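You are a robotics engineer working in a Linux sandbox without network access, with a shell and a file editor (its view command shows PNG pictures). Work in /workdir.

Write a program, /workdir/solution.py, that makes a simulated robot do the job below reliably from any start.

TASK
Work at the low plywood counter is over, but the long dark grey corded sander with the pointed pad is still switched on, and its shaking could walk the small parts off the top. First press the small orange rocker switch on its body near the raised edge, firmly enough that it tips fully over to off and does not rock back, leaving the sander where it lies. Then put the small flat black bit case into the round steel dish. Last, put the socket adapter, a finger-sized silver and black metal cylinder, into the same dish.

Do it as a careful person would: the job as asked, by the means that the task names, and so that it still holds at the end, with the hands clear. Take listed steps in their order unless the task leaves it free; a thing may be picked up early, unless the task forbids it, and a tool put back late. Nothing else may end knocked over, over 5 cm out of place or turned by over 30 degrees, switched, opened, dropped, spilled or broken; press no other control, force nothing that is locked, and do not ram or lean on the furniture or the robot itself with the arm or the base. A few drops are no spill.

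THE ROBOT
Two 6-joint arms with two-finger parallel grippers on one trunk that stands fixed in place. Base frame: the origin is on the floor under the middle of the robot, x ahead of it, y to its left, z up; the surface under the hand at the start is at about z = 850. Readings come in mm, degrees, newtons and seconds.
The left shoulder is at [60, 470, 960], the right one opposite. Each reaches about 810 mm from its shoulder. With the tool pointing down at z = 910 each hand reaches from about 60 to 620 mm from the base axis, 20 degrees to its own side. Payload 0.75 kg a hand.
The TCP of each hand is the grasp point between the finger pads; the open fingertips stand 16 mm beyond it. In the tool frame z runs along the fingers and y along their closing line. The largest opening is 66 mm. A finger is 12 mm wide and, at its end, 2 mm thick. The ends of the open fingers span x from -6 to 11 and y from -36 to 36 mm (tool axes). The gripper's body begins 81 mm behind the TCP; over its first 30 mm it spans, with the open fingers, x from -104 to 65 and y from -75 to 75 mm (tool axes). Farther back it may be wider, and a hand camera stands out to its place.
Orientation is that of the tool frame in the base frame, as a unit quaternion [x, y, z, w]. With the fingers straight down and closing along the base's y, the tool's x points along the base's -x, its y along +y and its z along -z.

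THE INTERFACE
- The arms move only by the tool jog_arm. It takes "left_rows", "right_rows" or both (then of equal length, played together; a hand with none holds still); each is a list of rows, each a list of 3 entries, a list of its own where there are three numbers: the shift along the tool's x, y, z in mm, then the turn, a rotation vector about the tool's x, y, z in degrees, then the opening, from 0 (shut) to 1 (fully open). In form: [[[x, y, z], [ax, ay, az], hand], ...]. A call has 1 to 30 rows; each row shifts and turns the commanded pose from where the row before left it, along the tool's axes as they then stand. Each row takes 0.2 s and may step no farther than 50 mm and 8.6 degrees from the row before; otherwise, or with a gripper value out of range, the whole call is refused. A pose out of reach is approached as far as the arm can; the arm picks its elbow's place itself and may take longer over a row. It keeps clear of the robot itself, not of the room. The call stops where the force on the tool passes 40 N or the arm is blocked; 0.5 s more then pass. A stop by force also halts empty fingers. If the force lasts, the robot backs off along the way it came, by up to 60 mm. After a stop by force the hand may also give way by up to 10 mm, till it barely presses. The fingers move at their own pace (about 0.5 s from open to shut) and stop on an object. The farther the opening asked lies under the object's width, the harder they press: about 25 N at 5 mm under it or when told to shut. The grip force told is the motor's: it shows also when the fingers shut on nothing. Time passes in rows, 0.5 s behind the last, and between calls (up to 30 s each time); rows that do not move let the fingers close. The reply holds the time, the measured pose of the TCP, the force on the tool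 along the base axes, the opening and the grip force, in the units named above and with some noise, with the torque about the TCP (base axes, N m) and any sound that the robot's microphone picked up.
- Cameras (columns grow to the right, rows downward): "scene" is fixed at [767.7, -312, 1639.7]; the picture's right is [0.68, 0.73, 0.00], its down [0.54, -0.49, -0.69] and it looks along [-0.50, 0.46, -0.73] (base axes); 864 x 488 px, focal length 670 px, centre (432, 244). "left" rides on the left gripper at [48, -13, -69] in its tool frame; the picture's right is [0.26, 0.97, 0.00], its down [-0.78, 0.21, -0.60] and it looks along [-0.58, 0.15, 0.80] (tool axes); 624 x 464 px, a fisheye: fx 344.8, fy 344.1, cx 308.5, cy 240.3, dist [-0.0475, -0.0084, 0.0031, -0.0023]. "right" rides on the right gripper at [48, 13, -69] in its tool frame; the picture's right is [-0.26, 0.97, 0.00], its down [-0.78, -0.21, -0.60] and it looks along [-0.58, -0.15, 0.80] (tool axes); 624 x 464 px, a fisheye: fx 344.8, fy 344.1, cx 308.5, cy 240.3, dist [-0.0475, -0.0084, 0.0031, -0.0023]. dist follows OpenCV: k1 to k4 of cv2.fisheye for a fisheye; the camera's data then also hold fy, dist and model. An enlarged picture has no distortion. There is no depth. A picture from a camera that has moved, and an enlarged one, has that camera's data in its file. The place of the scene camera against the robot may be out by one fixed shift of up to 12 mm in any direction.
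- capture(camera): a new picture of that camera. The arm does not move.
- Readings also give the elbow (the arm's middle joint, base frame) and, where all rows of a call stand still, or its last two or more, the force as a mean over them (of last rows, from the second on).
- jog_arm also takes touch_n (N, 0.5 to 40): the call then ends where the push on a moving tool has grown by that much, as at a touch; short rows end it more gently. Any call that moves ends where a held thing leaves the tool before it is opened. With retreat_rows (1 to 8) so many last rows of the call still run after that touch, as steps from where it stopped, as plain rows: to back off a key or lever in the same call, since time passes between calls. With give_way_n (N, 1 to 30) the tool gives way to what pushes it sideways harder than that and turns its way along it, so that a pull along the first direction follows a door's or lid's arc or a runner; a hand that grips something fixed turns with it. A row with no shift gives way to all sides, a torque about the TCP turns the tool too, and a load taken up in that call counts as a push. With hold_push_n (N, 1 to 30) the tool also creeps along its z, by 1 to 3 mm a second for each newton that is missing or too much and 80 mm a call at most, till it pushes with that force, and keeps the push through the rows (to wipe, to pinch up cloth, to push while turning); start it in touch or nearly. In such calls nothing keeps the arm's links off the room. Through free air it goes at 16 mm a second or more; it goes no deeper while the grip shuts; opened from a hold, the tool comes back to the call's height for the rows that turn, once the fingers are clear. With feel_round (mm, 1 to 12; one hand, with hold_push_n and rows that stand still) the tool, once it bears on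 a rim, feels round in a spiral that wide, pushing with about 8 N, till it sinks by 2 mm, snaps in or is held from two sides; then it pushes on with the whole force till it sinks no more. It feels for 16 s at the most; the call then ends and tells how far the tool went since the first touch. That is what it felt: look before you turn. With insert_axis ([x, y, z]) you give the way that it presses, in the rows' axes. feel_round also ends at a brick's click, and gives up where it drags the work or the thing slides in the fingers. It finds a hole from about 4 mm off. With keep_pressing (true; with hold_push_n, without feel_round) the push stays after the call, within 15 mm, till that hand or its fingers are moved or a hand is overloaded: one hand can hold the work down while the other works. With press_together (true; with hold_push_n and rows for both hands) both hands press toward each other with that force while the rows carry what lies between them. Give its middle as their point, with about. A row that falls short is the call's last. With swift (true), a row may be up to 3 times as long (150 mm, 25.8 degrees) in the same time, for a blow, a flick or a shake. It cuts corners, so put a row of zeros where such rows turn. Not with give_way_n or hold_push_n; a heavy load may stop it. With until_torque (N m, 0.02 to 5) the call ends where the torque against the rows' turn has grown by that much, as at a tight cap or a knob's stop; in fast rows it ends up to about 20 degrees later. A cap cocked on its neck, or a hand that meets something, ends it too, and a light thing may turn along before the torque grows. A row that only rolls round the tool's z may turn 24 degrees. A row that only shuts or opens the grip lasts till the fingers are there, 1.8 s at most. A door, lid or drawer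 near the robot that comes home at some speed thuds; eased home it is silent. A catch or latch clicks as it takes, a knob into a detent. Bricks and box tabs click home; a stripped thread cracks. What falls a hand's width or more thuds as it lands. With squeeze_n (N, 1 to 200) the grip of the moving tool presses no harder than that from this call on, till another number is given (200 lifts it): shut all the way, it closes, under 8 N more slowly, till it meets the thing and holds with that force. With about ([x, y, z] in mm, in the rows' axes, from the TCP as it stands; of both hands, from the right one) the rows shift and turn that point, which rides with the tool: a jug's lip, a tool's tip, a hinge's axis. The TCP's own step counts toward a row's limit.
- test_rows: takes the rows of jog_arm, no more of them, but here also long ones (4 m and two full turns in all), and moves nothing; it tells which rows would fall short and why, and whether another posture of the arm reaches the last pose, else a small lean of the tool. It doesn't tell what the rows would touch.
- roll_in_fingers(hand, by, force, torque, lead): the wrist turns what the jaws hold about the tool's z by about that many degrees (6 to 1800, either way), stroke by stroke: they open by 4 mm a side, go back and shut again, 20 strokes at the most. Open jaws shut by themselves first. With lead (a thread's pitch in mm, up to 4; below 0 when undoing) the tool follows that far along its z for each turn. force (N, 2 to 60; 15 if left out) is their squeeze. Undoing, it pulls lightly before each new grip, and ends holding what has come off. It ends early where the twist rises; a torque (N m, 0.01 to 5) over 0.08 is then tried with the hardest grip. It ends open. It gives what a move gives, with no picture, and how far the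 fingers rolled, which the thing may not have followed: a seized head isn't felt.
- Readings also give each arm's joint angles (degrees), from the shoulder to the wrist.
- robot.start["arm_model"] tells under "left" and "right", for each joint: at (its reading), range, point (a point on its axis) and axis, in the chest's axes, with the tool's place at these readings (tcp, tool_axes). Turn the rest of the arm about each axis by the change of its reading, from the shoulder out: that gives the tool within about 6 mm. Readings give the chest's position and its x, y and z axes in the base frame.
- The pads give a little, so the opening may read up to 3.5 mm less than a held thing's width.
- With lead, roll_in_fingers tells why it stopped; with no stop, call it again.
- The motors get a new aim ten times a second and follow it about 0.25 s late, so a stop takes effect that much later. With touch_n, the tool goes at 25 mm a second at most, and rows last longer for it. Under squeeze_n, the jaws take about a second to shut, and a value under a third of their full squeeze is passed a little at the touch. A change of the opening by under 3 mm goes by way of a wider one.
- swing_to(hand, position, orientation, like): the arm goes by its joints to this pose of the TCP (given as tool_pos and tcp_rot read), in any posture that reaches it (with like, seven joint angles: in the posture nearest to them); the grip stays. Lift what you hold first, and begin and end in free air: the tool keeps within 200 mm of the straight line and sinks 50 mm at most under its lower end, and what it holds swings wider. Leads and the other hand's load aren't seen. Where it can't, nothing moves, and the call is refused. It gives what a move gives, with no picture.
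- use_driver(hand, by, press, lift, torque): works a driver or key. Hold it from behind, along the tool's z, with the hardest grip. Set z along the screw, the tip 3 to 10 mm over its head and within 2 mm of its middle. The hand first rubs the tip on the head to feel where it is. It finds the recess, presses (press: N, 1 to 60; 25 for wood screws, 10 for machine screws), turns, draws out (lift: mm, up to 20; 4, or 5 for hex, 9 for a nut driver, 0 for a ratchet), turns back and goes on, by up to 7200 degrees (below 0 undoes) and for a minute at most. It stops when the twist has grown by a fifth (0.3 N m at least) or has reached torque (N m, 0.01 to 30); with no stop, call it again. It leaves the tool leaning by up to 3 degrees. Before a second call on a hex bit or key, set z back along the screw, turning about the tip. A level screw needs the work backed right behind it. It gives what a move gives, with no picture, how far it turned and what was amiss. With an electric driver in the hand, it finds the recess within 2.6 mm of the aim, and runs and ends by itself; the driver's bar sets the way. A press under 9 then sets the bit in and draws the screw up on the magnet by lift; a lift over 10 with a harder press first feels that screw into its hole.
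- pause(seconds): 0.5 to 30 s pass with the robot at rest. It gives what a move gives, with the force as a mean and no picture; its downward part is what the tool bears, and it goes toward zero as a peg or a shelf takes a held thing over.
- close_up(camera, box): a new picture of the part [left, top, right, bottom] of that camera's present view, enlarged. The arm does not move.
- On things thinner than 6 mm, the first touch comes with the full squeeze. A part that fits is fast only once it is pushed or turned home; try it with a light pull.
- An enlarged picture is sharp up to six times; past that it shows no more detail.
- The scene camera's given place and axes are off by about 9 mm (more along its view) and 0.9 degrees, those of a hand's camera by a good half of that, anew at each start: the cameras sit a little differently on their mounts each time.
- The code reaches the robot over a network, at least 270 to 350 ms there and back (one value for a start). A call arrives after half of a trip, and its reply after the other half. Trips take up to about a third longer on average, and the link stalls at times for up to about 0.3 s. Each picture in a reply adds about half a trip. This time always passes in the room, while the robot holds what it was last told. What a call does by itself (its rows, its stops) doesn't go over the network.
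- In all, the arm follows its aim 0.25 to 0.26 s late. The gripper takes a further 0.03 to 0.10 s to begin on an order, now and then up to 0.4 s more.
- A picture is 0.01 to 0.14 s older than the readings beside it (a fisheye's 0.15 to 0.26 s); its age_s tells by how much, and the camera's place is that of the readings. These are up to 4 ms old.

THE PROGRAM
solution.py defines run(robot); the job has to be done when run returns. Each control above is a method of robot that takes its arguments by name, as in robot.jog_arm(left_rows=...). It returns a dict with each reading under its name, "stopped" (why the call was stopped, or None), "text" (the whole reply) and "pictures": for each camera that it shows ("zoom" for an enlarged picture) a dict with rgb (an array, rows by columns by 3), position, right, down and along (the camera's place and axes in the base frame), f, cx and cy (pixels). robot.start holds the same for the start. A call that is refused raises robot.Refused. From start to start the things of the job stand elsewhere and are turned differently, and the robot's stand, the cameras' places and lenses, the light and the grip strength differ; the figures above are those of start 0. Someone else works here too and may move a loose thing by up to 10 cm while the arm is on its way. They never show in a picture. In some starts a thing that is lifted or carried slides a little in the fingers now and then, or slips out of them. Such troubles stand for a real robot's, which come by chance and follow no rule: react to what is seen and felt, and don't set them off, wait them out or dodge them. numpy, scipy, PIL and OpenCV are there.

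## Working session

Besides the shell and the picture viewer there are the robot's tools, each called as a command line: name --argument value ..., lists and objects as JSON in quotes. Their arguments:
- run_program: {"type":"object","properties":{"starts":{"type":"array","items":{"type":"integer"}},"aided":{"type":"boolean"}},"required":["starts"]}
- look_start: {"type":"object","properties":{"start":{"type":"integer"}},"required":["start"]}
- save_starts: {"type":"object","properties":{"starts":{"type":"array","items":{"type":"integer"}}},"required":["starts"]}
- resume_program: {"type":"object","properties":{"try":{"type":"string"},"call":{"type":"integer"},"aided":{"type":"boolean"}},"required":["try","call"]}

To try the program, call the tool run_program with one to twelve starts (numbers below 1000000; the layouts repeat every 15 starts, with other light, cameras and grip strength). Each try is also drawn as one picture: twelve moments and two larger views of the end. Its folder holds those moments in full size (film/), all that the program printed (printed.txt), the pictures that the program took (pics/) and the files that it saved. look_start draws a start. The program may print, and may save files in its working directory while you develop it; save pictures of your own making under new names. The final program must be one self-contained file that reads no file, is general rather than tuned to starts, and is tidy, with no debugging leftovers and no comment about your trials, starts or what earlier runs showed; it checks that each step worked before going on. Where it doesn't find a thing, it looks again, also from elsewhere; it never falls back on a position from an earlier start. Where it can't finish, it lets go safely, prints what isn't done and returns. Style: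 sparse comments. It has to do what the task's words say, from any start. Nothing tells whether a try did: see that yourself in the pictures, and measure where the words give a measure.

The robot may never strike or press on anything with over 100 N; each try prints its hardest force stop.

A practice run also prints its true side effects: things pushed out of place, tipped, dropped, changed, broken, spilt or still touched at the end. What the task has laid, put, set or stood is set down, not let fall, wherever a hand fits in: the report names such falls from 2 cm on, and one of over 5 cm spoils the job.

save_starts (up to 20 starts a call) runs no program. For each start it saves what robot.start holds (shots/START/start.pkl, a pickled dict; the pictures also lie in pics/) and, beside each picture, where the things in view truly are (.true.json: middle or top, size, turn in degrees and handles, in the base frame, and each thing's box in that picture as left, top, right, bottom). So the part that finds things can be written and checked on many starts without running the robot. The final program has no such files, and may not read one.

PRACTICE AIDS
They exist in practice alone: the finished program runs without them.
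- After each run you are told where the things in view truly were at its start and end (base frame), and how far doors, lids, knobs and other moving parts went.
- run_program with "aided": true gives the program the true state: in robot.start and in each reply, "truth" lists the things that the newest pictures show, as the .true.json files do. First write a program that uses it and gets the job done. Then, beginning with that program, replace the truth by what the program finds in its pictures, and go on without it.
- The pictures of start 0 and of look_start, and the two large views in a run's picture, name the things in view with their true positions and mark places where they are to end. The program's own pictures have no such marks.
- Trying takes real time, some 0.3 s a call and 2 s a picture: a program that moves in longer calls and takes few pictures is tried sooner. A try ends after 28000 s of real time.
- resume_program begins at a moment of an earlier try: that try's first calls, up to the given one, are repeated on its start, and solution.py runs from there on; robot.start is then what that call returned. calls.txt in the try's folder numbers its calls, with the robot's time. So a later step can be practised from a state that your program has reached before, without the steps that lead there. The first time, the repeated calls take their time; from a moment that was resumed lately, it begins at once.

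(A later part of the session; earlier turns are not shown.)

run_program --starts '[1,15,16,17,18,19,20,21,22,23,25,28]' --aided true

```text
start 1: the program ran to its end; ended at 238 s after 138 calls; force stops 0; side effects: none; picture: runs/013_start1/film.png
truly, at the start (base frame, mm): detail sander switch middle [530.0, 220.0, 899.0], turned to 30.0 degrees (shut 0.0, open 30.0); bit case middle [438.0, -104.0, 858.0], turned 165.0 degrees; steel parts dish middle [275.0, 150.0, 871.0], turned 172.0 degrees; socket adapter middle [285.0, -63.0, 861.0], turned -90.0 degrees; detail sander middle [500.0, 215.0, 883.0], turned -90.0 degrees; digital level power button middle [495.0, -275.0, 906.0], slid to -0.0 (shut 0.0, open 4.0); laser measure power button middle [570.0, -264.0, 884.0], slid to -0.0 (shut 0.0, open 4.0); digital level middle [495.0, -352.0, 875.0], turned -90.0 degrees; laser measure measure button middle [570.0, -288.0, 884.0], slid to -0.0 (shut 0.0, open 4.0); laser measure middle [570.0, -302.0, 864.0], turned -90.0 degrees
truly, at the end (base frame, mm): detail sander switch middle [533.0, 220.0, 894.0], turned to -0.0 degrees (shut 0.0, open 30.0); bit case middle [261.0, 156.0, 872.0], turned -111.0 degrees; steel parts dish middle [275.0, 150.0, 871.0], turned 172.0 degrees; socket adapter middle [308.0, 142.0, 874.0], turned -109.0 degrees; pine cleat first screw middle [520.0, -675.0, 900.0], slid to 0.0 (shut 0.0, open 20.0); digital level middle [495.0, -352.0, 875.0], turned -90.0 degrees; pine cleat middle [520.0, -710.0, 869.0], turned -90.0 degrees; digital level power button middle [495.0, -275.0, 906.0], slid to -0.0 (shut 0.0, open 4.0); detail sander middle [500.0, 215.0, 883.0], turned -90.0 degrees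; laser measure measure button middle [570.0, -288.0, 884.0], slid to -0.0 (shut 0.0, open 4.0); laser measure middle [570.0, -302.0, 864.0], turned -90.0 degrees; old batten middle [610.0, -710.0, 869.0], turned -90.0 degrees; laser measure power button middle [570.0, -264.0, 884.0], slid to -0.0 (shut 0.0, open 4.0)
truly, parts that move: detail sander switch turns from 0 (shut) to 30 (open) degrees: 30 at the start, -0 to 30 on the way, -0 at the end; digital level power button slides from 0 (shut) to 4 (open) mm: -0 at the start, -0 to -0 on the way, -0 at the end; laser measure power button slides from 0 (shut) to 4 (open) mm: -0 at the start, -0 to -0 on the way, -0 at the end; laser measure measure button slides from 0 (shut) to 4 (open) mm: -0 at the start, -0 to -0 on the way, -0 at the end; moisture meter power button slides from 0 (shut) to 4 (open) mm: -0 at the start, -0 to -0 on the way, -0 at the end; pine cleat first screw slides from 0 (shut) to 20 (open) mm: 0 at the start, 0 to 0 on the way, 0 at the end; pine cleat second screw slides from 0 (shut) to 20 (open) mm: 0 at the start, 0 to 0 on the way, 0 at the end
Setback: the bit case has moved
Done.

start 15: the program ran to its end; ended at 167 s after 100 calls; force stops 0; side effects: none; picture: runs/013_start15/film.png
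truly, at the start (base frame, mm): detail sander switch middle [530.0, 220.0, 899.0], turned to 30.0 degrees (shut 0.0, open 30.0); bit case middle [383.0, -48.0, 858.0], turned 164.0 degrees; steel parts dish middle [344.0, 142.0, 871.0], turned 107.0 degrees; socket adapter middle [214.0, -97.0, 861.0], turned -98.0 degrees; detail sander middle [500.0, 215.0, 883.0], turned -90.0 degrees; laser measure middle [570.0, -304.0, 864.0], turned -90.0 degrees
truly, at the end (base frame, mm): detail sander switch middle [533.0, 220.0, 894.0], turned to -0.0 degrees (shut 0.0, open 30.0); bit case middle [323.0, 149.0, 872.0], turned 69.0 degrees; steel parts dish middle [344.0, 142.0, 871.0], turned 107.0 degrees; socket adapter middle [376.0, 135.0, 874.0], turned -107.0 degrees; pine cleat first screw middle [520.0, -675.0, 900.0], slid to 0.0 (shut 0.0, open 20.0); digital level middle [495.0, -354.0, 875.0], turned -90.0 degrees; digital level power button middle [495.0, -277.0, 906.0], slid to -0.0 (shut 0.0, open 4.0); pine cleat middle [520.0, -710.0, 869.0], turned -90.0 degrees; detail sander middle [500.0, 215.0, 883.0], turned -90.0 degrees; laser measure measure button middle [570.0, -290.0, 884.0], slid to -0.0 (shut 0.0, open 4.0); laser measure middle [570.0, -304.0, 864.0], turned -90.0 degrees; laser measure power button middle [570.0, -266.0, 884.0], slid to -0.0 (shut 0.0, open 4.0); old batten middle [610.0, -710.0, 869.0], turned -90.0 degrees
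truly, parts that move: detail sander switch turns from 0 (shut) to 30 (open) degrees: 30 at the start, -0 to 30 on the way, -0 at the end; digital level power button slides from 0 (shut) to 4 (open) mm: -0 at the start, -0 to -0 on the way, -0 at the end; laser measure measure button slides from 0 (shut) to 4 (open) mm: -0 at the start, -0 to -0 on the way, -0 at the end; laser measure power button slides from 0 (shut) to 4 (open) mm: -0 at the start, -0 to -0 on the way, -0 at the end; moisture meter power button slides from 0 (shut) to 4 (open) mm: -0 at the start, -0 to -0 on the way, -0 at the end; pine cleat first screw slides from 0 (shut) to 20 (open) mm: 0 at the start, 0 to 0 on the way, 0 at the end
Done.

start 16: the program ran to its end; ended at 191 s after 101 calls; force stops 0; side effects: none; picture: runs/013_start16/film.png
truly, at the start (base frame, mm): detail sander switch middle [530.0, 220.0, 899.0], turned to 30.0 degrees (shut 0.0, open 30.0); bit case middle [438.0, -104.0, 858.0], turned 165.0 degrees; steel parts dish middle [275.0, 150.0, 871.0], turned 172.0 degrees; socket adapter middle [285.0, -63.0, 861.0], turned -90.0 degrees; detail sander middle [500.0, 215.0, 883.0], turned -90.0 degrees; digital level power button middle [495.0, -275.0, 906.0], slid to -0.0 (shut 0.0, open 4.0); laser measure power button middle [570.0, -264.0, 884.0], slid to -0.0 (shut 0.0, open 4.0); laser measure measure button middle [570.0, -288.0, 884.0], slid to -0.0 (shut 0.0, open 4.0); digital level middle [495.0, -352.0, 875.0], turned -90.0 degrees; laser measure middle [570.0, -302.0, 864.0], turned -90.0 degrees
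truly, at the end (base frame, mm): detail sander switch middle [533.0, 220.0, 894.0], turned to -0.0 degrees (shut 0.0, open 30.0); bit case middle [259.0, 157.0, 872.0], turned -109.0 degrees; steel parts dish middle [275.0, 150.0, 871.0], turned 172.0 degrees; socket adapter middle [305.0, 141.0, 874.0], turned -109.0 degrees; pine cleat first screw middle [520.0, -675.0, 900.0], slid to 0.0 (shut 0.0, open 20.0); digital level middle [495.0, -352.0, 875.0], turned -90.0 degrees; pine cleat middle [520.0, -710.0, 869.0], turned -90.0 degrees; digital level power button middle [495.0, -275.0, 906.0], slid to -0.0 (shut 0.0, open 4.0); detail sander middle [500.0, 215.0, 883.0], turned -90.0 degrees; laser measure measure button middle [570.0, -288.0, 884.0], slid to -0.0 (shut 0.0, open 4.0); laser measure middle [570.0, -302.0, 864.0], turned -90.0 degrees; old batten middle [610.0, -710.0, 869.0], turned -90.0 degrees; laser measure power button middle [570.0, -264.0, 884.0], slid to -0.0 (shut 0.0, open 4.0)
truly, parts that move: detail sander switch turns from 0 (shut) to 30 (open) degrees: 30 at the start, -0 to 30 on the way, -0 at the end; digital level power button slides from 0 (shut) to 4 (open) mm: -0 at the start, -0 to -0 on the way, -0 at the end; laser measure power button slides from 0 (shut) to 4 (open) mm: -0 at the start, -0 to -0 on the way, -0 at the end; laser measure measure button slides from 0 (shut) to 4 (open) mm: -0 at the start, -0 to -0 on the way, -0 at the end; moisture meter power button slides from 0 (shut) to 4 (open) mm: -0 at the start, -0 to -0 on the way, -0 at the end; screw gun direction switch slides from -4 (shut) to 4 (open) mm: 0 at the start, 0 to 0 on the way, 0 at the end; pine cleat first screw slides from 0 (shut) to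 20 (open) mm: 0 at the start, 0 to 0 on the way, 0 at the end
Setback: the socket adapter has moved
Done.

start 17: the program ran to its end; ended at 186 s after 104 calls; force stops 0; side effects: none; picture: runs/013_start17/film.png
truly, at the start (base frame, mm): detail sander switch middle [531.0, 270.0, 899.0], turned to 30.0 degrees (shut 0.0, open 30.0); bit case middle [546.0, 58.0, 858.0], turned -180.0 degrees; steel parts dish middle [337.0, 171.0, 871.0], turned -40.0 degrees; socket adapter middle [406.0, -20.0, 861.0], turned -15.0 degrees; detail sander middle [500.0, 265.0, 883.0], turned -90.0 degrees; laser measure power button middle [570.0, -222.0, 884.0], slid to -0.0 (shut 0.0, open 4.0); digital level middle [495.0, -311.0, 875.0], turned -90.0 degrees; laser measure measure button middle [570.0, -246.0, 884.0], slid to -0.0 (shut 0.0, open 4.0); laser measure middle [570.0, -260.0, 864.0], turned -90.0 degrees
truly, at the end (base frame, mm): detail sander switch middle [533.0, 270.0, 894.0], turned to -0.0 degrees (shut 0.0, open 30.0); bit case middle [321.0, 176.0, 872.0], turned 69.0 degrees; steel parts dish middle [337.0, 171.0, 871.0], turned -40.0 degrees; socket adapter middle [369.0, 157.0, 874.0], turned -112.0 degrees; pine cleat first screw middle [520.0, -625.0, 900.0], slid to 0.0 (shut 0.0, open 20.0); pine cleat middle [520.0, -660.0, 869.0], turned -90.0 degrees; digital level middle [495.0, -311.0, 875.0], turned -90.0 degrees; detail sander middle [500.0, 265.0, 883.0], turned -90.0 degrees; digital level power button middle [495.0, -234.0, 906.0], slid to -0.0 (shut 0.0, open 4.0); old batten middle [610.0, -660.0, 869.0], turned -90.0 degrees; laser measure middle [570.0, -260.0, 864.0], turned -90.0 degrees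; laser measure measure button middle [570.0, -246.0, 884.0], slid to -0.0 (shut 0.0, open 4.0); laser measure power button middle [570.0, -222.0, 884.0], slid to -0.0 (shut 0.0, open 4.0)
truly, parts that move: detail sander switch turns from 0 (shut) to 30 (open) degrees: 30 at the start, -0 to 30 on the way, -0 at the end; laser measure power button slides from 0 (shut) to 4 (open) mm: -0 at the start, -0 to -0 on the way, -0 at the end; laser measure measure button slides from 0 (shut) to 4 (open) mm: -0 at the start, -0 to -0 on the way, -0 at the end; pine cleat first screw slides from 0 (shut) to 20 (open) mm: 0 at the start, 0 to 0 on the way, 0 at the end; pine cleat second screw slides from 0 (shut) to 20 (open) mm: 0 at the start, 0 to 0 on the way, 0 at the end; digital level power button slides from 0 (shut) to 4 (open) mm: -0 at the start, -0 to -0 on the way, -0 at the end; moisture meter power button slides from 0 (shut) to 4 (open) mm: -0 at the start, -0 to -0 on the way, -0 at the end; screw gun direction switch slides from -4 (shut) to 4 (open) mm: 0 at the start, 0 to 0 on the way, 0 at the end
Done.

start 18: the program ran to its end; ended at 216 s after 128 calls; force stops 0; side effects: none; picture: runs/013_start18/film.png
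truly, at the start (base frame, mm): detail sander switch middle [531.0, 270.0, 899.0], turned to 30.0 degrees (shut 0.0, open 30.0); bit case middle [432.0, -183.0, 858.0], turned -140.0 degrees; steel parts dish middle [334.0, 129.0, 871.0], turned 91.0 degrees; socket adapter middle [279.0, -204.0, 861.0], turned 24.0 degrees; digital level power button middle [495.0, -327.0, 906.0], slid to -0.0 (shut 0.0, open 4.0); laser measure power button middle [570.0, -316.0, 884.0], slid to -0.0 (shut 0.0, open 4.0); laser measure measure button middle [570.0, -340.0, 884.0], slid to -0.0 (shut 0.0, open 4.0); digital level middle [495.0, -404.0, 875.0], turned -90.0 degrees
truly, at the end (base frame, mm): detail sander switch middle [533.0, 270.0, 894.0], turned to -0.0 degrees (shut 0.0, open 30.0); bit case middle [314.0, 141.0, 872.0], turned -127.0 degrees; steel parts dish middle [332.0, 130.0, 871.0], turned 91.0 degrees; socket adapter middle [353.0, 116.0, 874.0], turned 61.0 degrees; digital level middle [495.0, -404.0, 875.0], turned -90.0 degrees; pine cleat first screw middle [520.0, -625.0, 900.0], slid to 0.0 (shut 0.0, open 20.0); digital level power button middle [495.0, -327.0, 906.0], slid to -0.0 (shut 0.0, open 4.0); pine cleat middle [520.0, -660.0, 869.0], turned -90.0 degrees; pine cleat second screw middle [520.0, -695.0, 900.0], slid to 0.0 (shut 0.0, open 20.0); detail sander middle [500.0, 265.0, 883.0], turned -90.0 degrees; laser measure measure button middle [570.0, -340.0, 884.0], slid to -0.0 (shut 0.0, open 4.0); laser measure middle [570.0, -354.0, 864.0], turned -90.0 degrees; laser measure power button middle [570.0, -316.0, 884.0], slid to -0.0 (shut 0.0, open 4.0); old batten middle [610.0, -660.0, 869.0], turned -90.0 degrees; moisture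 meter middle [650.0, -361.0, 863.0], turned -90.0 degrees; moisture meter power button middle [650.0, -313.0, 882.0], slid to -0.0 (shut 0.0, open 4.0)
truly, parts that move: detail sander switch turns from 0 (shut) to 30 (open) degrees: 30 at the start, -0 to 30 on the way, -0 at the end; digital level power button slides from 0 (shut) to 4 (open) mm: -0 at the start, -0 to -0 on the way, -0 at the end; laser measure power button slides from 0 (shut) to 4 (open) mm: -0 at the start, -0 to -0 on the way, -0 at the end; laser measure measure button slides from 0 (shut) to 4 (open) mm: -0 at the start, -0 to -0 on the way, -0 at the end; moisture meter power button slides from 0 (shut) to 4 (open) mm: -0 at the start, -0 to -0 on the way, -0 at the end; screw gun direction switch slides from -4 (shut) to 4 (open) mm: 0 at the start, 0 to 0 on the way, 0 at the end; screw gun trigger slides from 0 (shut) to 7 (open) mm: -0 at the start, -0 to -0 on the way, -0 at the end; pine cleat first screw slides from 0 (shut) to 20 (open) mm: 0 at the start, 0 to 0 on the way, 0 at the end
Done.

start 19: the program ran to its end; ended at 201 s after 119 calls; force stops 0; side effects: none; picture: runs/013_start19/film.png
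truly, at the start (base frame, mm): detail sander switch middle [531.0, 220.0, 899.0], turned to 30.0 degrees (shut 0.0, open 30.0); bit case middle [552.0, -104.0, 858.0], turned -138.0 degrees; steel parts dish middle [350.0, 92.0, 871.0], turned -155.0 degrees; socket adapter middle [320.0, -158.0, 861.0], turned -75.0 degrees; detail sander middle [500.0, 215.0, 883.0], turned -90.0 degrees; digital level power button middle [527.0, -323.0, 906.0], slid to -0.0 (shut 0.0, open 4.0); laser measure power button middle [602.0, -312.0, 884.0], slid to -0.0 (shut 0.0, open 4.0)
truly, at the end (base frame, mm): detail sander switch middle [533.0, 220.0, 894.0], turned to -0.0 degrees (shut 0.0, open 30.0); bit case middle [338.0, 101.0, 872.0], turned -118.0 degrees; steel parts dish middle [350.0, 92.0, 871.0], turned -155.0 degrees; socket adapter middle [378.0, 81.0, 874.0], turned -120.0 degrees; pine cleat first screw middle [520.0, -675.0, 900.0], slid to 0.0 (shut 0.0, open 20.0); digital level middle [527.0, -400.0, 875.0], turned -90.0 degrees; digital level power button middle [527.0, -323.0, 906.0], slid to -0.0 (shut 0.0, open 4.0); pine cleat middle [520.0, -710.0, 869.0], turned -90.0 degrees; pine cleat second screw middle [520.0, -745.0, 900.0], slid to 0.0 (shut 0.0, open 20.0); detail sander middle [500.0, 215.0, 883.0], turned -90.0 degrees; laser measure measure button middle [602.0, -336.0, 884.0], slid to -0.0 (shut 0.0, open 4.0); laser measure middle [602.0, -350.0, 864.0], turned -90.0 degrees; laser measure power button middle [602.0, -312.0, 884.0], slid to -0.0 (shut 0.0, open 4.0); old batten middle [610.0, -710.0, 869.0], turned -90.0 degrees
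truly, parts that move: detail sander switch turns from 0 (shut) to 30 (open) degrees: 30 at the start, -0 to 30 on the way, -0 at the end; digital level power button slides from 0 (shut) to 4 (open) mm: -0 at the start, -0 to -0 on the way, -0 at the end; laser measure power button slides from 0 (shut) to 4 (open) mm: -0 at the start, -0 to -0 on the way, -0 at the end; pine cleat first screw slides from 0 (shut) to 20 (open) mm: 0 at the start, 0 to 0 on the way, 0 at the end; pine cleat second screw slides from 0 (shut) to 20 (open) mm: 0 at the start, 0 to 0 on the way, 0 at the end; laser measure measure button slides from 0 (shut) to 4 (open) mm: -0 at the start, -0 to -0 on the way, -0 at the end; moisture meter power button slides from 0 (shut) to 4 (open) mm: -0 at the start, -0 to -0 on the way, -0 at the end; screw gun direction switch slides from -4 (shut) to 4 (open) mm: 0 at the start, 0 to 0 on the way, 0 at the end
Setback: the right arm was stopped in row 7 (right hand): the held thing left the tool; the commanded pose is now the measured one
Done.

start 20: the program ran to its end; ended at 160 s after 92 calls; force stops 0; side effects: none; picture: runs/013_start20/film.png
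truly, at the start (base frame, mm): detail sander switch middle [531.0, 170.0, 899.0], turned to 30.0 degrees (shut 0.0, open 30.0); bit case middle [440.0, -68.0, 858.0], turned 24.0 degrees; steel parts dish middle [276.0, 43.0, 871.0], turned -56.0 degrees; socket adapter middle [219.0, -298.0, 861.0], turned -118.0 degrees; detail sander middle [500.0, 165.0, 883.0], turned -90.0 degrees
truly, at the end (base frame, mm): detail sander switch middle [533.0, 170.0, 894.0], turned to -0.0 degrees (shut 0.0, open 30.0); bit case middle [262.0, 49.0, 872.0], turned 65.0 degrees; steel parts dish middle [276.0, 43.0, 871.0], turned -56.0 degrees; socket adapter middle [310.0, 30.0, 874.0], turned -117.0 degrees; digital level power button middle [495.0, -441.0, 906.0], slid to -0.0 (shut 0.0, open 4.0); digital level middle [495.0, -518.0, 875.0], turned -90.0 degrees; laser measure measure button middle [570.0, -454.0, 884.0], slid to -0.0 (shut 0.0, open 4.0); laser measure power button middle [570.0, -430.0, 884.0], slid to -0.0 (shut 0.0, open 4.0); laser measure middle [570.0, -468.0, 864.0], turned -90.0 degrees; pine cleat middle [520.0, -760.0, 869.0], turned -90.0 degrees; moisture meter power button middle [650.0, -427.0, 882.0], slid to -0.0 (shut 0.0, open 4.0); moisture meter middle [650.0, -475.0, 863.0], turned -90.0 degrees; old batten middle [610.0, -760.0, 869.0], turned -90.0 degrees; detail sander middle [500.0, 165.0, 883.0], turned -90.0 degrees
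truly, parts that move: detail sander switch turns from 0 (shut) to 30 (open) degrees: 30 at the start, -0 to 30 on the way, -0 at the end; digital level power button slides from 0 (shut) to 4 (open) mm: -0 at the start, -0 to -0 on the way, -0 at the end; laser measure power button slides from 0 (shut) to 4 (open) mm: -0 at the start, -0 to -0 on the way, -0 at the end; laser measure measure button slides from 0 (shut) to 4 (open) mm: -0 at the start, -0 to -0 on the way, -0 at the end; moisture meter power button slides from 0 (shut) to 4 (open) mm: -0 at the start, -0 to -0 on the way, -0 at the end
Done.

start 21: the program ran to its end; ended at 144 s after 89 calls; force stops 0; side effects: none; picture: runs/013_start21/film.png
truly, at the start (base frame, mm): detail sander switch middle [530.0, 270.0, 899.0], turned to 30.0 degrees (shut 0.0, open 30.0); bit case middle [452.0, 36.0, 858.0], turned 127.0 degrees; steel parts dish middle [300.0, 329.0, 871.0], turned 121.0 degrees; socket adapter middle [268.0, 115.0, 861.0], turned -15.0 degrees; detail sander middle [500.0, 265.0, 883.0], turned -90.0 degrees; pine cleat first screw middle [520.0, -625.0, 900.0], slid to 0.0 (shut 0.0, open 20.0); digital level middle [495.0, -269.0, 875.0], turned -90.0 degrees; pine cleat second screw middle [520.0, -695.0, 900.0], slid to 0.0 (shut 0.0, open 20.0); pine cleat middle [520.0, -660.0, 869.0], turned -90.0 degrees; digital level power button middle [495.0, -192.0, 906.0], slid to -0.0 (shut 0.0, open 4.0)
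truly, at the end (base frame, mm): detail sander switch middle [533.0, 270.0, 894.0], turned to -0.0 degrees (shut 0.0, open 30.0); bit case middle [285.0, 327.0, 872.0], turned 99.0 degrees; steel parts dish middle [302.0, 329.0, 871.0], turned 121.0 degrees; socket adapter middle [334.0, 337.0, 874.0], turned -80.0 degrees; pine cleat first screw middle [520.0, -625.0, 900.0], slid to 0.0 (shut 0.0, open 20.0); pine cleat middle [520.0, -660.0, 869.0], turned -90.0 degrees; pine cleat second screw middle [520.0, -695.0, 900.0], slid to 0.0 (shut 0.0, open 20.0); detail sander middle [500.0, 265.0, 883.0], turned -90.0 degrees; digital level middle [495.0, -269.0, 875.0], turned -90.0 degrees; old batten middle [610.0, -660.0, 869.0], turned -90.0 degrees; digital level power button middle [495.0, -192.0, 906.0], slid to -0.0 (shut 0.0, open 4.0)
truly, parts that move: detail sander switch turns from 0 (shut) to 30 (open) degrees: 30 at the start, -0 to 30 on the way, -0 at the end; pine cleat first screw slides from 0 (shut) to 20 (open) mm: 0 at the start, 0 to 0 on the way, 0 at the end; pine cleat second screw slides from 0 (shut) to 20 (open) mm: 0 at the start, 0 to 0 on the way, 0 at the end; digital level power button slides from 0 (shut) to 4 (open) mm: -0 at the start, -0 to -0 on the way, -0 at the end; laser measure power button slides from 0 (shut) to 4 (open) mm: -0 at the start, -0 to -0 on the way, -0 at the end; laser measure measure button slides from 0 (shut) to 4 (open) mm: -0 at the start, -0 to -0 on the way, -0 at the end; moisture meter power button slides from 0 (shut) to 4 (open) mm: -0 at the start, -0 to -0 on the way, -0 at the end
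Done.

start 22: the program ran to its end; ended at 297 s after 168 calls; force stops 0; side effects: none; picture: runs/013_start22/film.png
truly, at the start (base frame, mm): detail sander switch middle [581.0, 220.0, 899.0], turned to 30.0 degrees (shut 0.0, open 30.0); bit case middle [528.0, -136.0, 858.0], turned 175.0 degrees; steel parts dish middle [356.0, 193.0, 871.0], turned -27.0 degrees; socket adapter middle [277.0, -40.0, 861.0], turned -149.0 degrees
truly, at the end (base frame, mm): detail sander switch middle [583.0, 220.0, 894.0], turned to -0.0 degrees (shut 0.0, open 30.0); bit case middle [337.0, 200.0, 872.0], turned 70.0 degrees; steel parts dish middle [356.0, 193.0, 871.0], turned -27.0 degrees; socket adapter middle [382.0, 184.0, 874.0], turned -113.0 degrees; pine cleat first screw middle [570.0, -675.0, 900.0], slid to 0.0 (shut 0.0, open 20.0); digital level middle [592.0, -400.0, 875.0], turned -90.0 degrees; pine cleat middle [570.0, -710.0, 869.0], turned -90.0 degrees; digital level power button middle [592.0, -323.0, 906.0], slid to -0.0 (shut 0.0, open 4.0); detail sander middle [550.0, 215.0, 883.0], turned -90.0 degrees; old batten middle [660.0, -710.0, 869.0], turned -90.0 degrees; laser measure measure button middle [667.0, -336.0, 884.0], slid to -0.0 (shut 0.0, open 4.0)
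truly, parts that move: detail sander switch turns from 0 (shut) to 30 (open) degrees: 30 at the start, -0 to 30 on the way, -0 at the end; laser measure measure button slides from 0 (shut) to 4 (open) mm: -0 at the start, -0 to -0 on the way, -0 at the end; laser measure power button slides from 0 (shut) to 4 (open) mm: -0 at the start, -0 to -0 on the way, -0 at the end; moisture meter power button slides from 0 (shut) to 4 (open) mm: -0 at the start, -0 to -0 on the way, -0 at the end; screw gun direction switch slides from -4 (shut) to 4 (open) mm: 0 at the start, 0 to 0 on the way, 0 at the end; screw gun trigger slides from 0 (shut) to 7 (open) mm: -0 at the start, -0 to -0 on the way, -0 at the end; screw gun chuck turns from 0 (shut) to 360 (open) degrees: 0 at the start, 0 to 0 on the way, 0 at the end; digital level power button slides from 0 (shut) to 4 (open) mm: -0 at the start, -0 to -0 on the way, -0 at the end
Done.

start 23: the program ran to its end; ended at 181 s after 101 calls; force stops 0; side effects: none; picture: runs/013_start23/film.png
truly, at the start (base frame, mm): detail sander switch middle [531.0, 170.0, 899.0], turned to 30.0 degrees (shut 0.0, open 30.0); bit case middle [526.0, -60.0, 858.0], turned -96.0 degrees; steel parts dish middle [306.0, 57.0, 871.0], turned 63.0 degrees; socket adapter middle [346.0, -235.0, 861.0], turned -24.0 degrees; detail sander middle [500.0, 165.0, 883.0], turned -90.0 degrees; digital level power button middle [550.0, -373.0, 906.0], slid to -0.0 (shut 0.0, open 4.0)
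truly, at the end (base frame, mm): detail sander switch middle [533.0, 170.0, 894.0], turned to -0.0 degrees (shut 0.0, open 30.0); bit case middle [293.0, 61.0, 872.0], turned -113.0 degrees; steel parts dish middle [306.0, 57.0, 871.0], turned 63.0 degrees; socket adapter middle [331.0, 45.0, 874.0], turned 66.0 degrees; digital level middle [550.0, -450.0, 875.0], turned -90.0 degrees; digital level power button middle [550.0, -373.0, 906.0], slid to -0.0 (shut 0.0, open 4.0); pine cleat middle [520.0, -760.0, 869.0], turned -90.0 degrees; pine cleat second screw middle [520.0, -795.0, 900.0], slid to 0.0 (shut 0.0, open 20.0); laser measure measure button middle [625.0, -386.0, 884.0], slid to -0.0 (shut 0.0, open 4.0); laser measure middle [625.0, -400.0, 864.0], turned -90.0 degrees; laser measure power button middle [625.0, -362.0, 884.0], slid to -0.0 (shut 0.0, open 4.0); old batten middle [610.0, -760.0, 869.0], turned -90.0 degrees; detail sander middle [500.0, 165.0, 883.0], turned -90.0 degrees
truly, parts that move: detail sander switch turns from 0 (shut) to 30 (open) degrees: 30 at the start, 0 to 30 on the way, -0 at the end; digital level power button slides from 0 (shut) to 4 (open) mm: -0 at the start, -0 to -0 on the way, -0 at the end; moisture meter power button slides from 0 (shut) to 4 (open) mm: -0 at the start, -0 to -0 on the way, -0 at the end; laser measure power button slides from 0 (shut) to 4 (open) mm: -0 at the start, -0 to -0 on the way, -0 at the end; laser measure measure button slides from 0 (shut) to 4 (open) mm: -0 at the start, -0 to -0 on the way, -0 at the end; pine cleat second screw slides from 0 (shut) to 20 (open) mm: 0 at the start, 0 to 0 on the way, 0 at the end
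Setback: the bit case has moved
Done.

start 25: the program ran to its end; ended at 150 s after 63 calls; force stops 0; side effects: none; picture: runs/013_start25/film.png
truly, at the start (base frame, mm): detail sander switch middle [530.0, 270.0, 899.0], turned to 30.0 degrees (shut 0.0, open 30.0); bit case middle [529.0, 38.0, 858.0], turned 102.0 degrees; steel parts dish middle [304.0, 185.0, 871.0], turned 75.0 degrees; socket adapter middle [312.0, -57.0, 861.0], turned -13.0 degrees; digital level power button middle [495.0, -220.0, 906.0], slid to -0.0 (shut 0.0, open 4.0); laser measure power button middle [570.0, -209.0, 884.0], slid to -0.0 (shut 0.0, open 4.0); digital level middle [495.0, -297.0, 875.0], turned -90.0 degrees; laser measure measure button middle [570.0, -233.0, 884.0], slid to -0.0 (shut 0.0, open 4.0); laser measure middle [570.0, -247.0, 864.0], turned -90.0 degrees; moisture meter power button middle [650.0, -205.0, 882.0], slid to -0.0 (shut 0.0, open 4.0); detail sander middle [500.0, 265.0, 883.0], turned -90.0 degrees
truly, at the end (base frame, mm): detail sander switch middle [533.0, 270.0, 894.0], turned to -0.0 degrees (shut 0.0, open 30.0); bit case middle [529.0, 38.0, 858.0], turned 102.0 degrees; steel parts dish middle [304.0, 185.0, 871.0], turned 75.0 degrees; socket adapter middle [312.0, -57.0, 861.0], turned -13.0 degrees; pine cleat first screw middle [520.0, -625.0, 900.0], slid to 0.0 (shut 0.0, open 20.0); pine cleat middle [520.0, -660.0, 869.0], turned -90.0 degrees; pine cleat second screw middle [520.0, -695.0, 900.0], slid to 0.0 (shut 0.0, open 20.0); digital level middle [495.0, -297.0, 875.0], turned -90.0 degrees; detail sander middle [500.0, 265.0, 883.0], turned -90.0 degrees; digital level power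 button middle [495.0, -220.0, 906.0], slid to -0.0 (shut 0.0, open 4.0); old batten middle [610.0, -660.0, 869.0], turned -90.0 degrees; laser measure middle [570.0, -247.0, 864.0], turned -90.0 degrees; laser measure measure button middle [570.0, -233.0, 884.0], slid to -0.0 (shut 0.0, open 4.0); laser measure power button middle [570.0, -209.0, 884.0], slid to -0.0 (shut 0.0, open 4.0)
truly, parts that move: detail sander switch turns from 0 (shut) to 30 (open) degrees: 30 at the start, -0 to 30 on the way, -0 at the end; digital level power button slides from 0 (shut) to 4 (open) mm: -0 at the start, -0 to -0 on the way, -0 at the end; laser measure power button slides from 0 (shut) to 4 (open) mm: -0 at the start, -0 to -0 on the way, -0 at the end; laser measure measure button slides from 0 (shut) to 4 (open) mm: -0 at the start, -0 to -0 on the way, -0 at the end; moisture meter power button slides from 0 (shut) to 4 (open) mm: -0 at the start, -0 to -0 on the way, -0 at the end; pine cleat first screw slides from 0 (shut) to 20 (open) mm: 0 at the start, 0 to 0 on the way, 0 at the end; pine cleat second screw slides from 0 (shut) to 20 (open) mm: 0 at the start, 0 to 0 on the way, 0 at the end
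Setback: the left hand can't get at the bit case
Setback: the left hand can't get at the bit case
Setback: the left hand can't get at the bit case
Setback: the left hand can't get at the bit case
Setback: the left hand can't get at the bit case
Setback: the left hand can't get at the bit case
Setback: the left hand can't get at the bit case
Setback: the left hand can't get at the bit case
Not done: put the bit case into the dish; put the socket adapter into the dish

start 28: the program ran to its end; ended at 277 s after 166 calls; force stops 0; side effects: none; picture: runs/013_start28/film.png
truly, at the start (base frame, mm): detail sander switch middle [531.0, 270.0, 899.0], turned to 30.0 degrees (shut 0.0, open 30.0); bit case middle [384.0, -147.0, 858.0], turned -147.0 degrees; steel parts dish middle [277.0, 158.0, 871.0], turned 152.0 degrees; socket adapter middle [297.0, -165.0, 861.0], turned -99.0 degrees; digital level power button middle [495.0, -349.0, 906.0], slid to -0.0 (shut 0.0, open 4.0); detail sander middle [500.0, 265.0, 883.0], turned -90.0 degrees
truly, at the end (base frame, mm): detail sander switch middle [533.0, 270.0, 894.0], turned to -0.0 degrees (shut 0.0, open 30.0); bit case middle [262.0, 162.0, 872.0], turned -105.0 degrees; steel parts dish middle [277.0, 158.0, 871.0], turned 152.0 degrees; socket adapter middle [306.0, 151.0, 874.0], turned -105.0 degrees; digital level middle [495.0, -426.0, 875.0], turned -90.0 degrees; pine cleat first screw middle [520.0, -625.0, 900.0], slid to 0.0 (shut 0.0, open 20.0); digital level power button middle [495.0, -349.0, 906.0], slid to -0.0 (shut 0.0, open 4.0); pine cleat middle [520.0, -660.0, 869.0], turned -90.0 degrees; pine cleat second screw middle [520.0, -695.0, 900.0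], slid to 0.0 (shut 0.0, open 20.0); detail sander middle [500.0, 265.0, 883.0], turned -90.0 degrees; laser measure measure button middle [570.0, -362.0, 884.0], slid to -0.0 (shut 0.0, open 4.0); laser measure middle [570.0, -376.0, 864.0], turned -90.0 degrees; laser measure power button middle [570.0, -338.0, 884.0], slid to -0.0 (shut 0.0, open 4.0); old batten middle [610.0, -660.0, 869.0], turned -90.0 degrees; moisture meter middle [650.0, -383.0, 863.0], turned -90.0 degrees; moisture meter power button middle [650.0, -335.0, 882.0], slid to -0.0 (shut 0.0, open 4.0)
truly, parts that move: detail sander switch turns from 0 (shut) to 30 (open) degrees: 30 at the start, -0 to 30 on the way, -0 at the end; digital level power button slides from 0 (shut) to 4 (open) mm: -0 at the start, -0 to -0 on the way, -0 at the end; laser measure measure button slides from 0 (shut) to 4 (open) mm: -0 at the start, -0 to -0 on the way, -0 at the end; laser measure power button slides from 0 (shut) to 4 (open) mm: -0 at the start, -0 to -0 on the way, -0 at the end; moisture meter power button slides from 0 (shut) to 4 (open) mm: -0 at the start, -0 to -0 on the way, -0 at the end; pine cleat first screw slides from 0 (shut) to 20 (open) mm: 0 at the start, 0 to 0 on the way, 0 at the end; pine cleat second screw slides from 0 (shut) to 20 (open) mm: 0 at the start, 0 to 0 on the way, 0 at the end
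Setback: the bit case has moved
Done.
```

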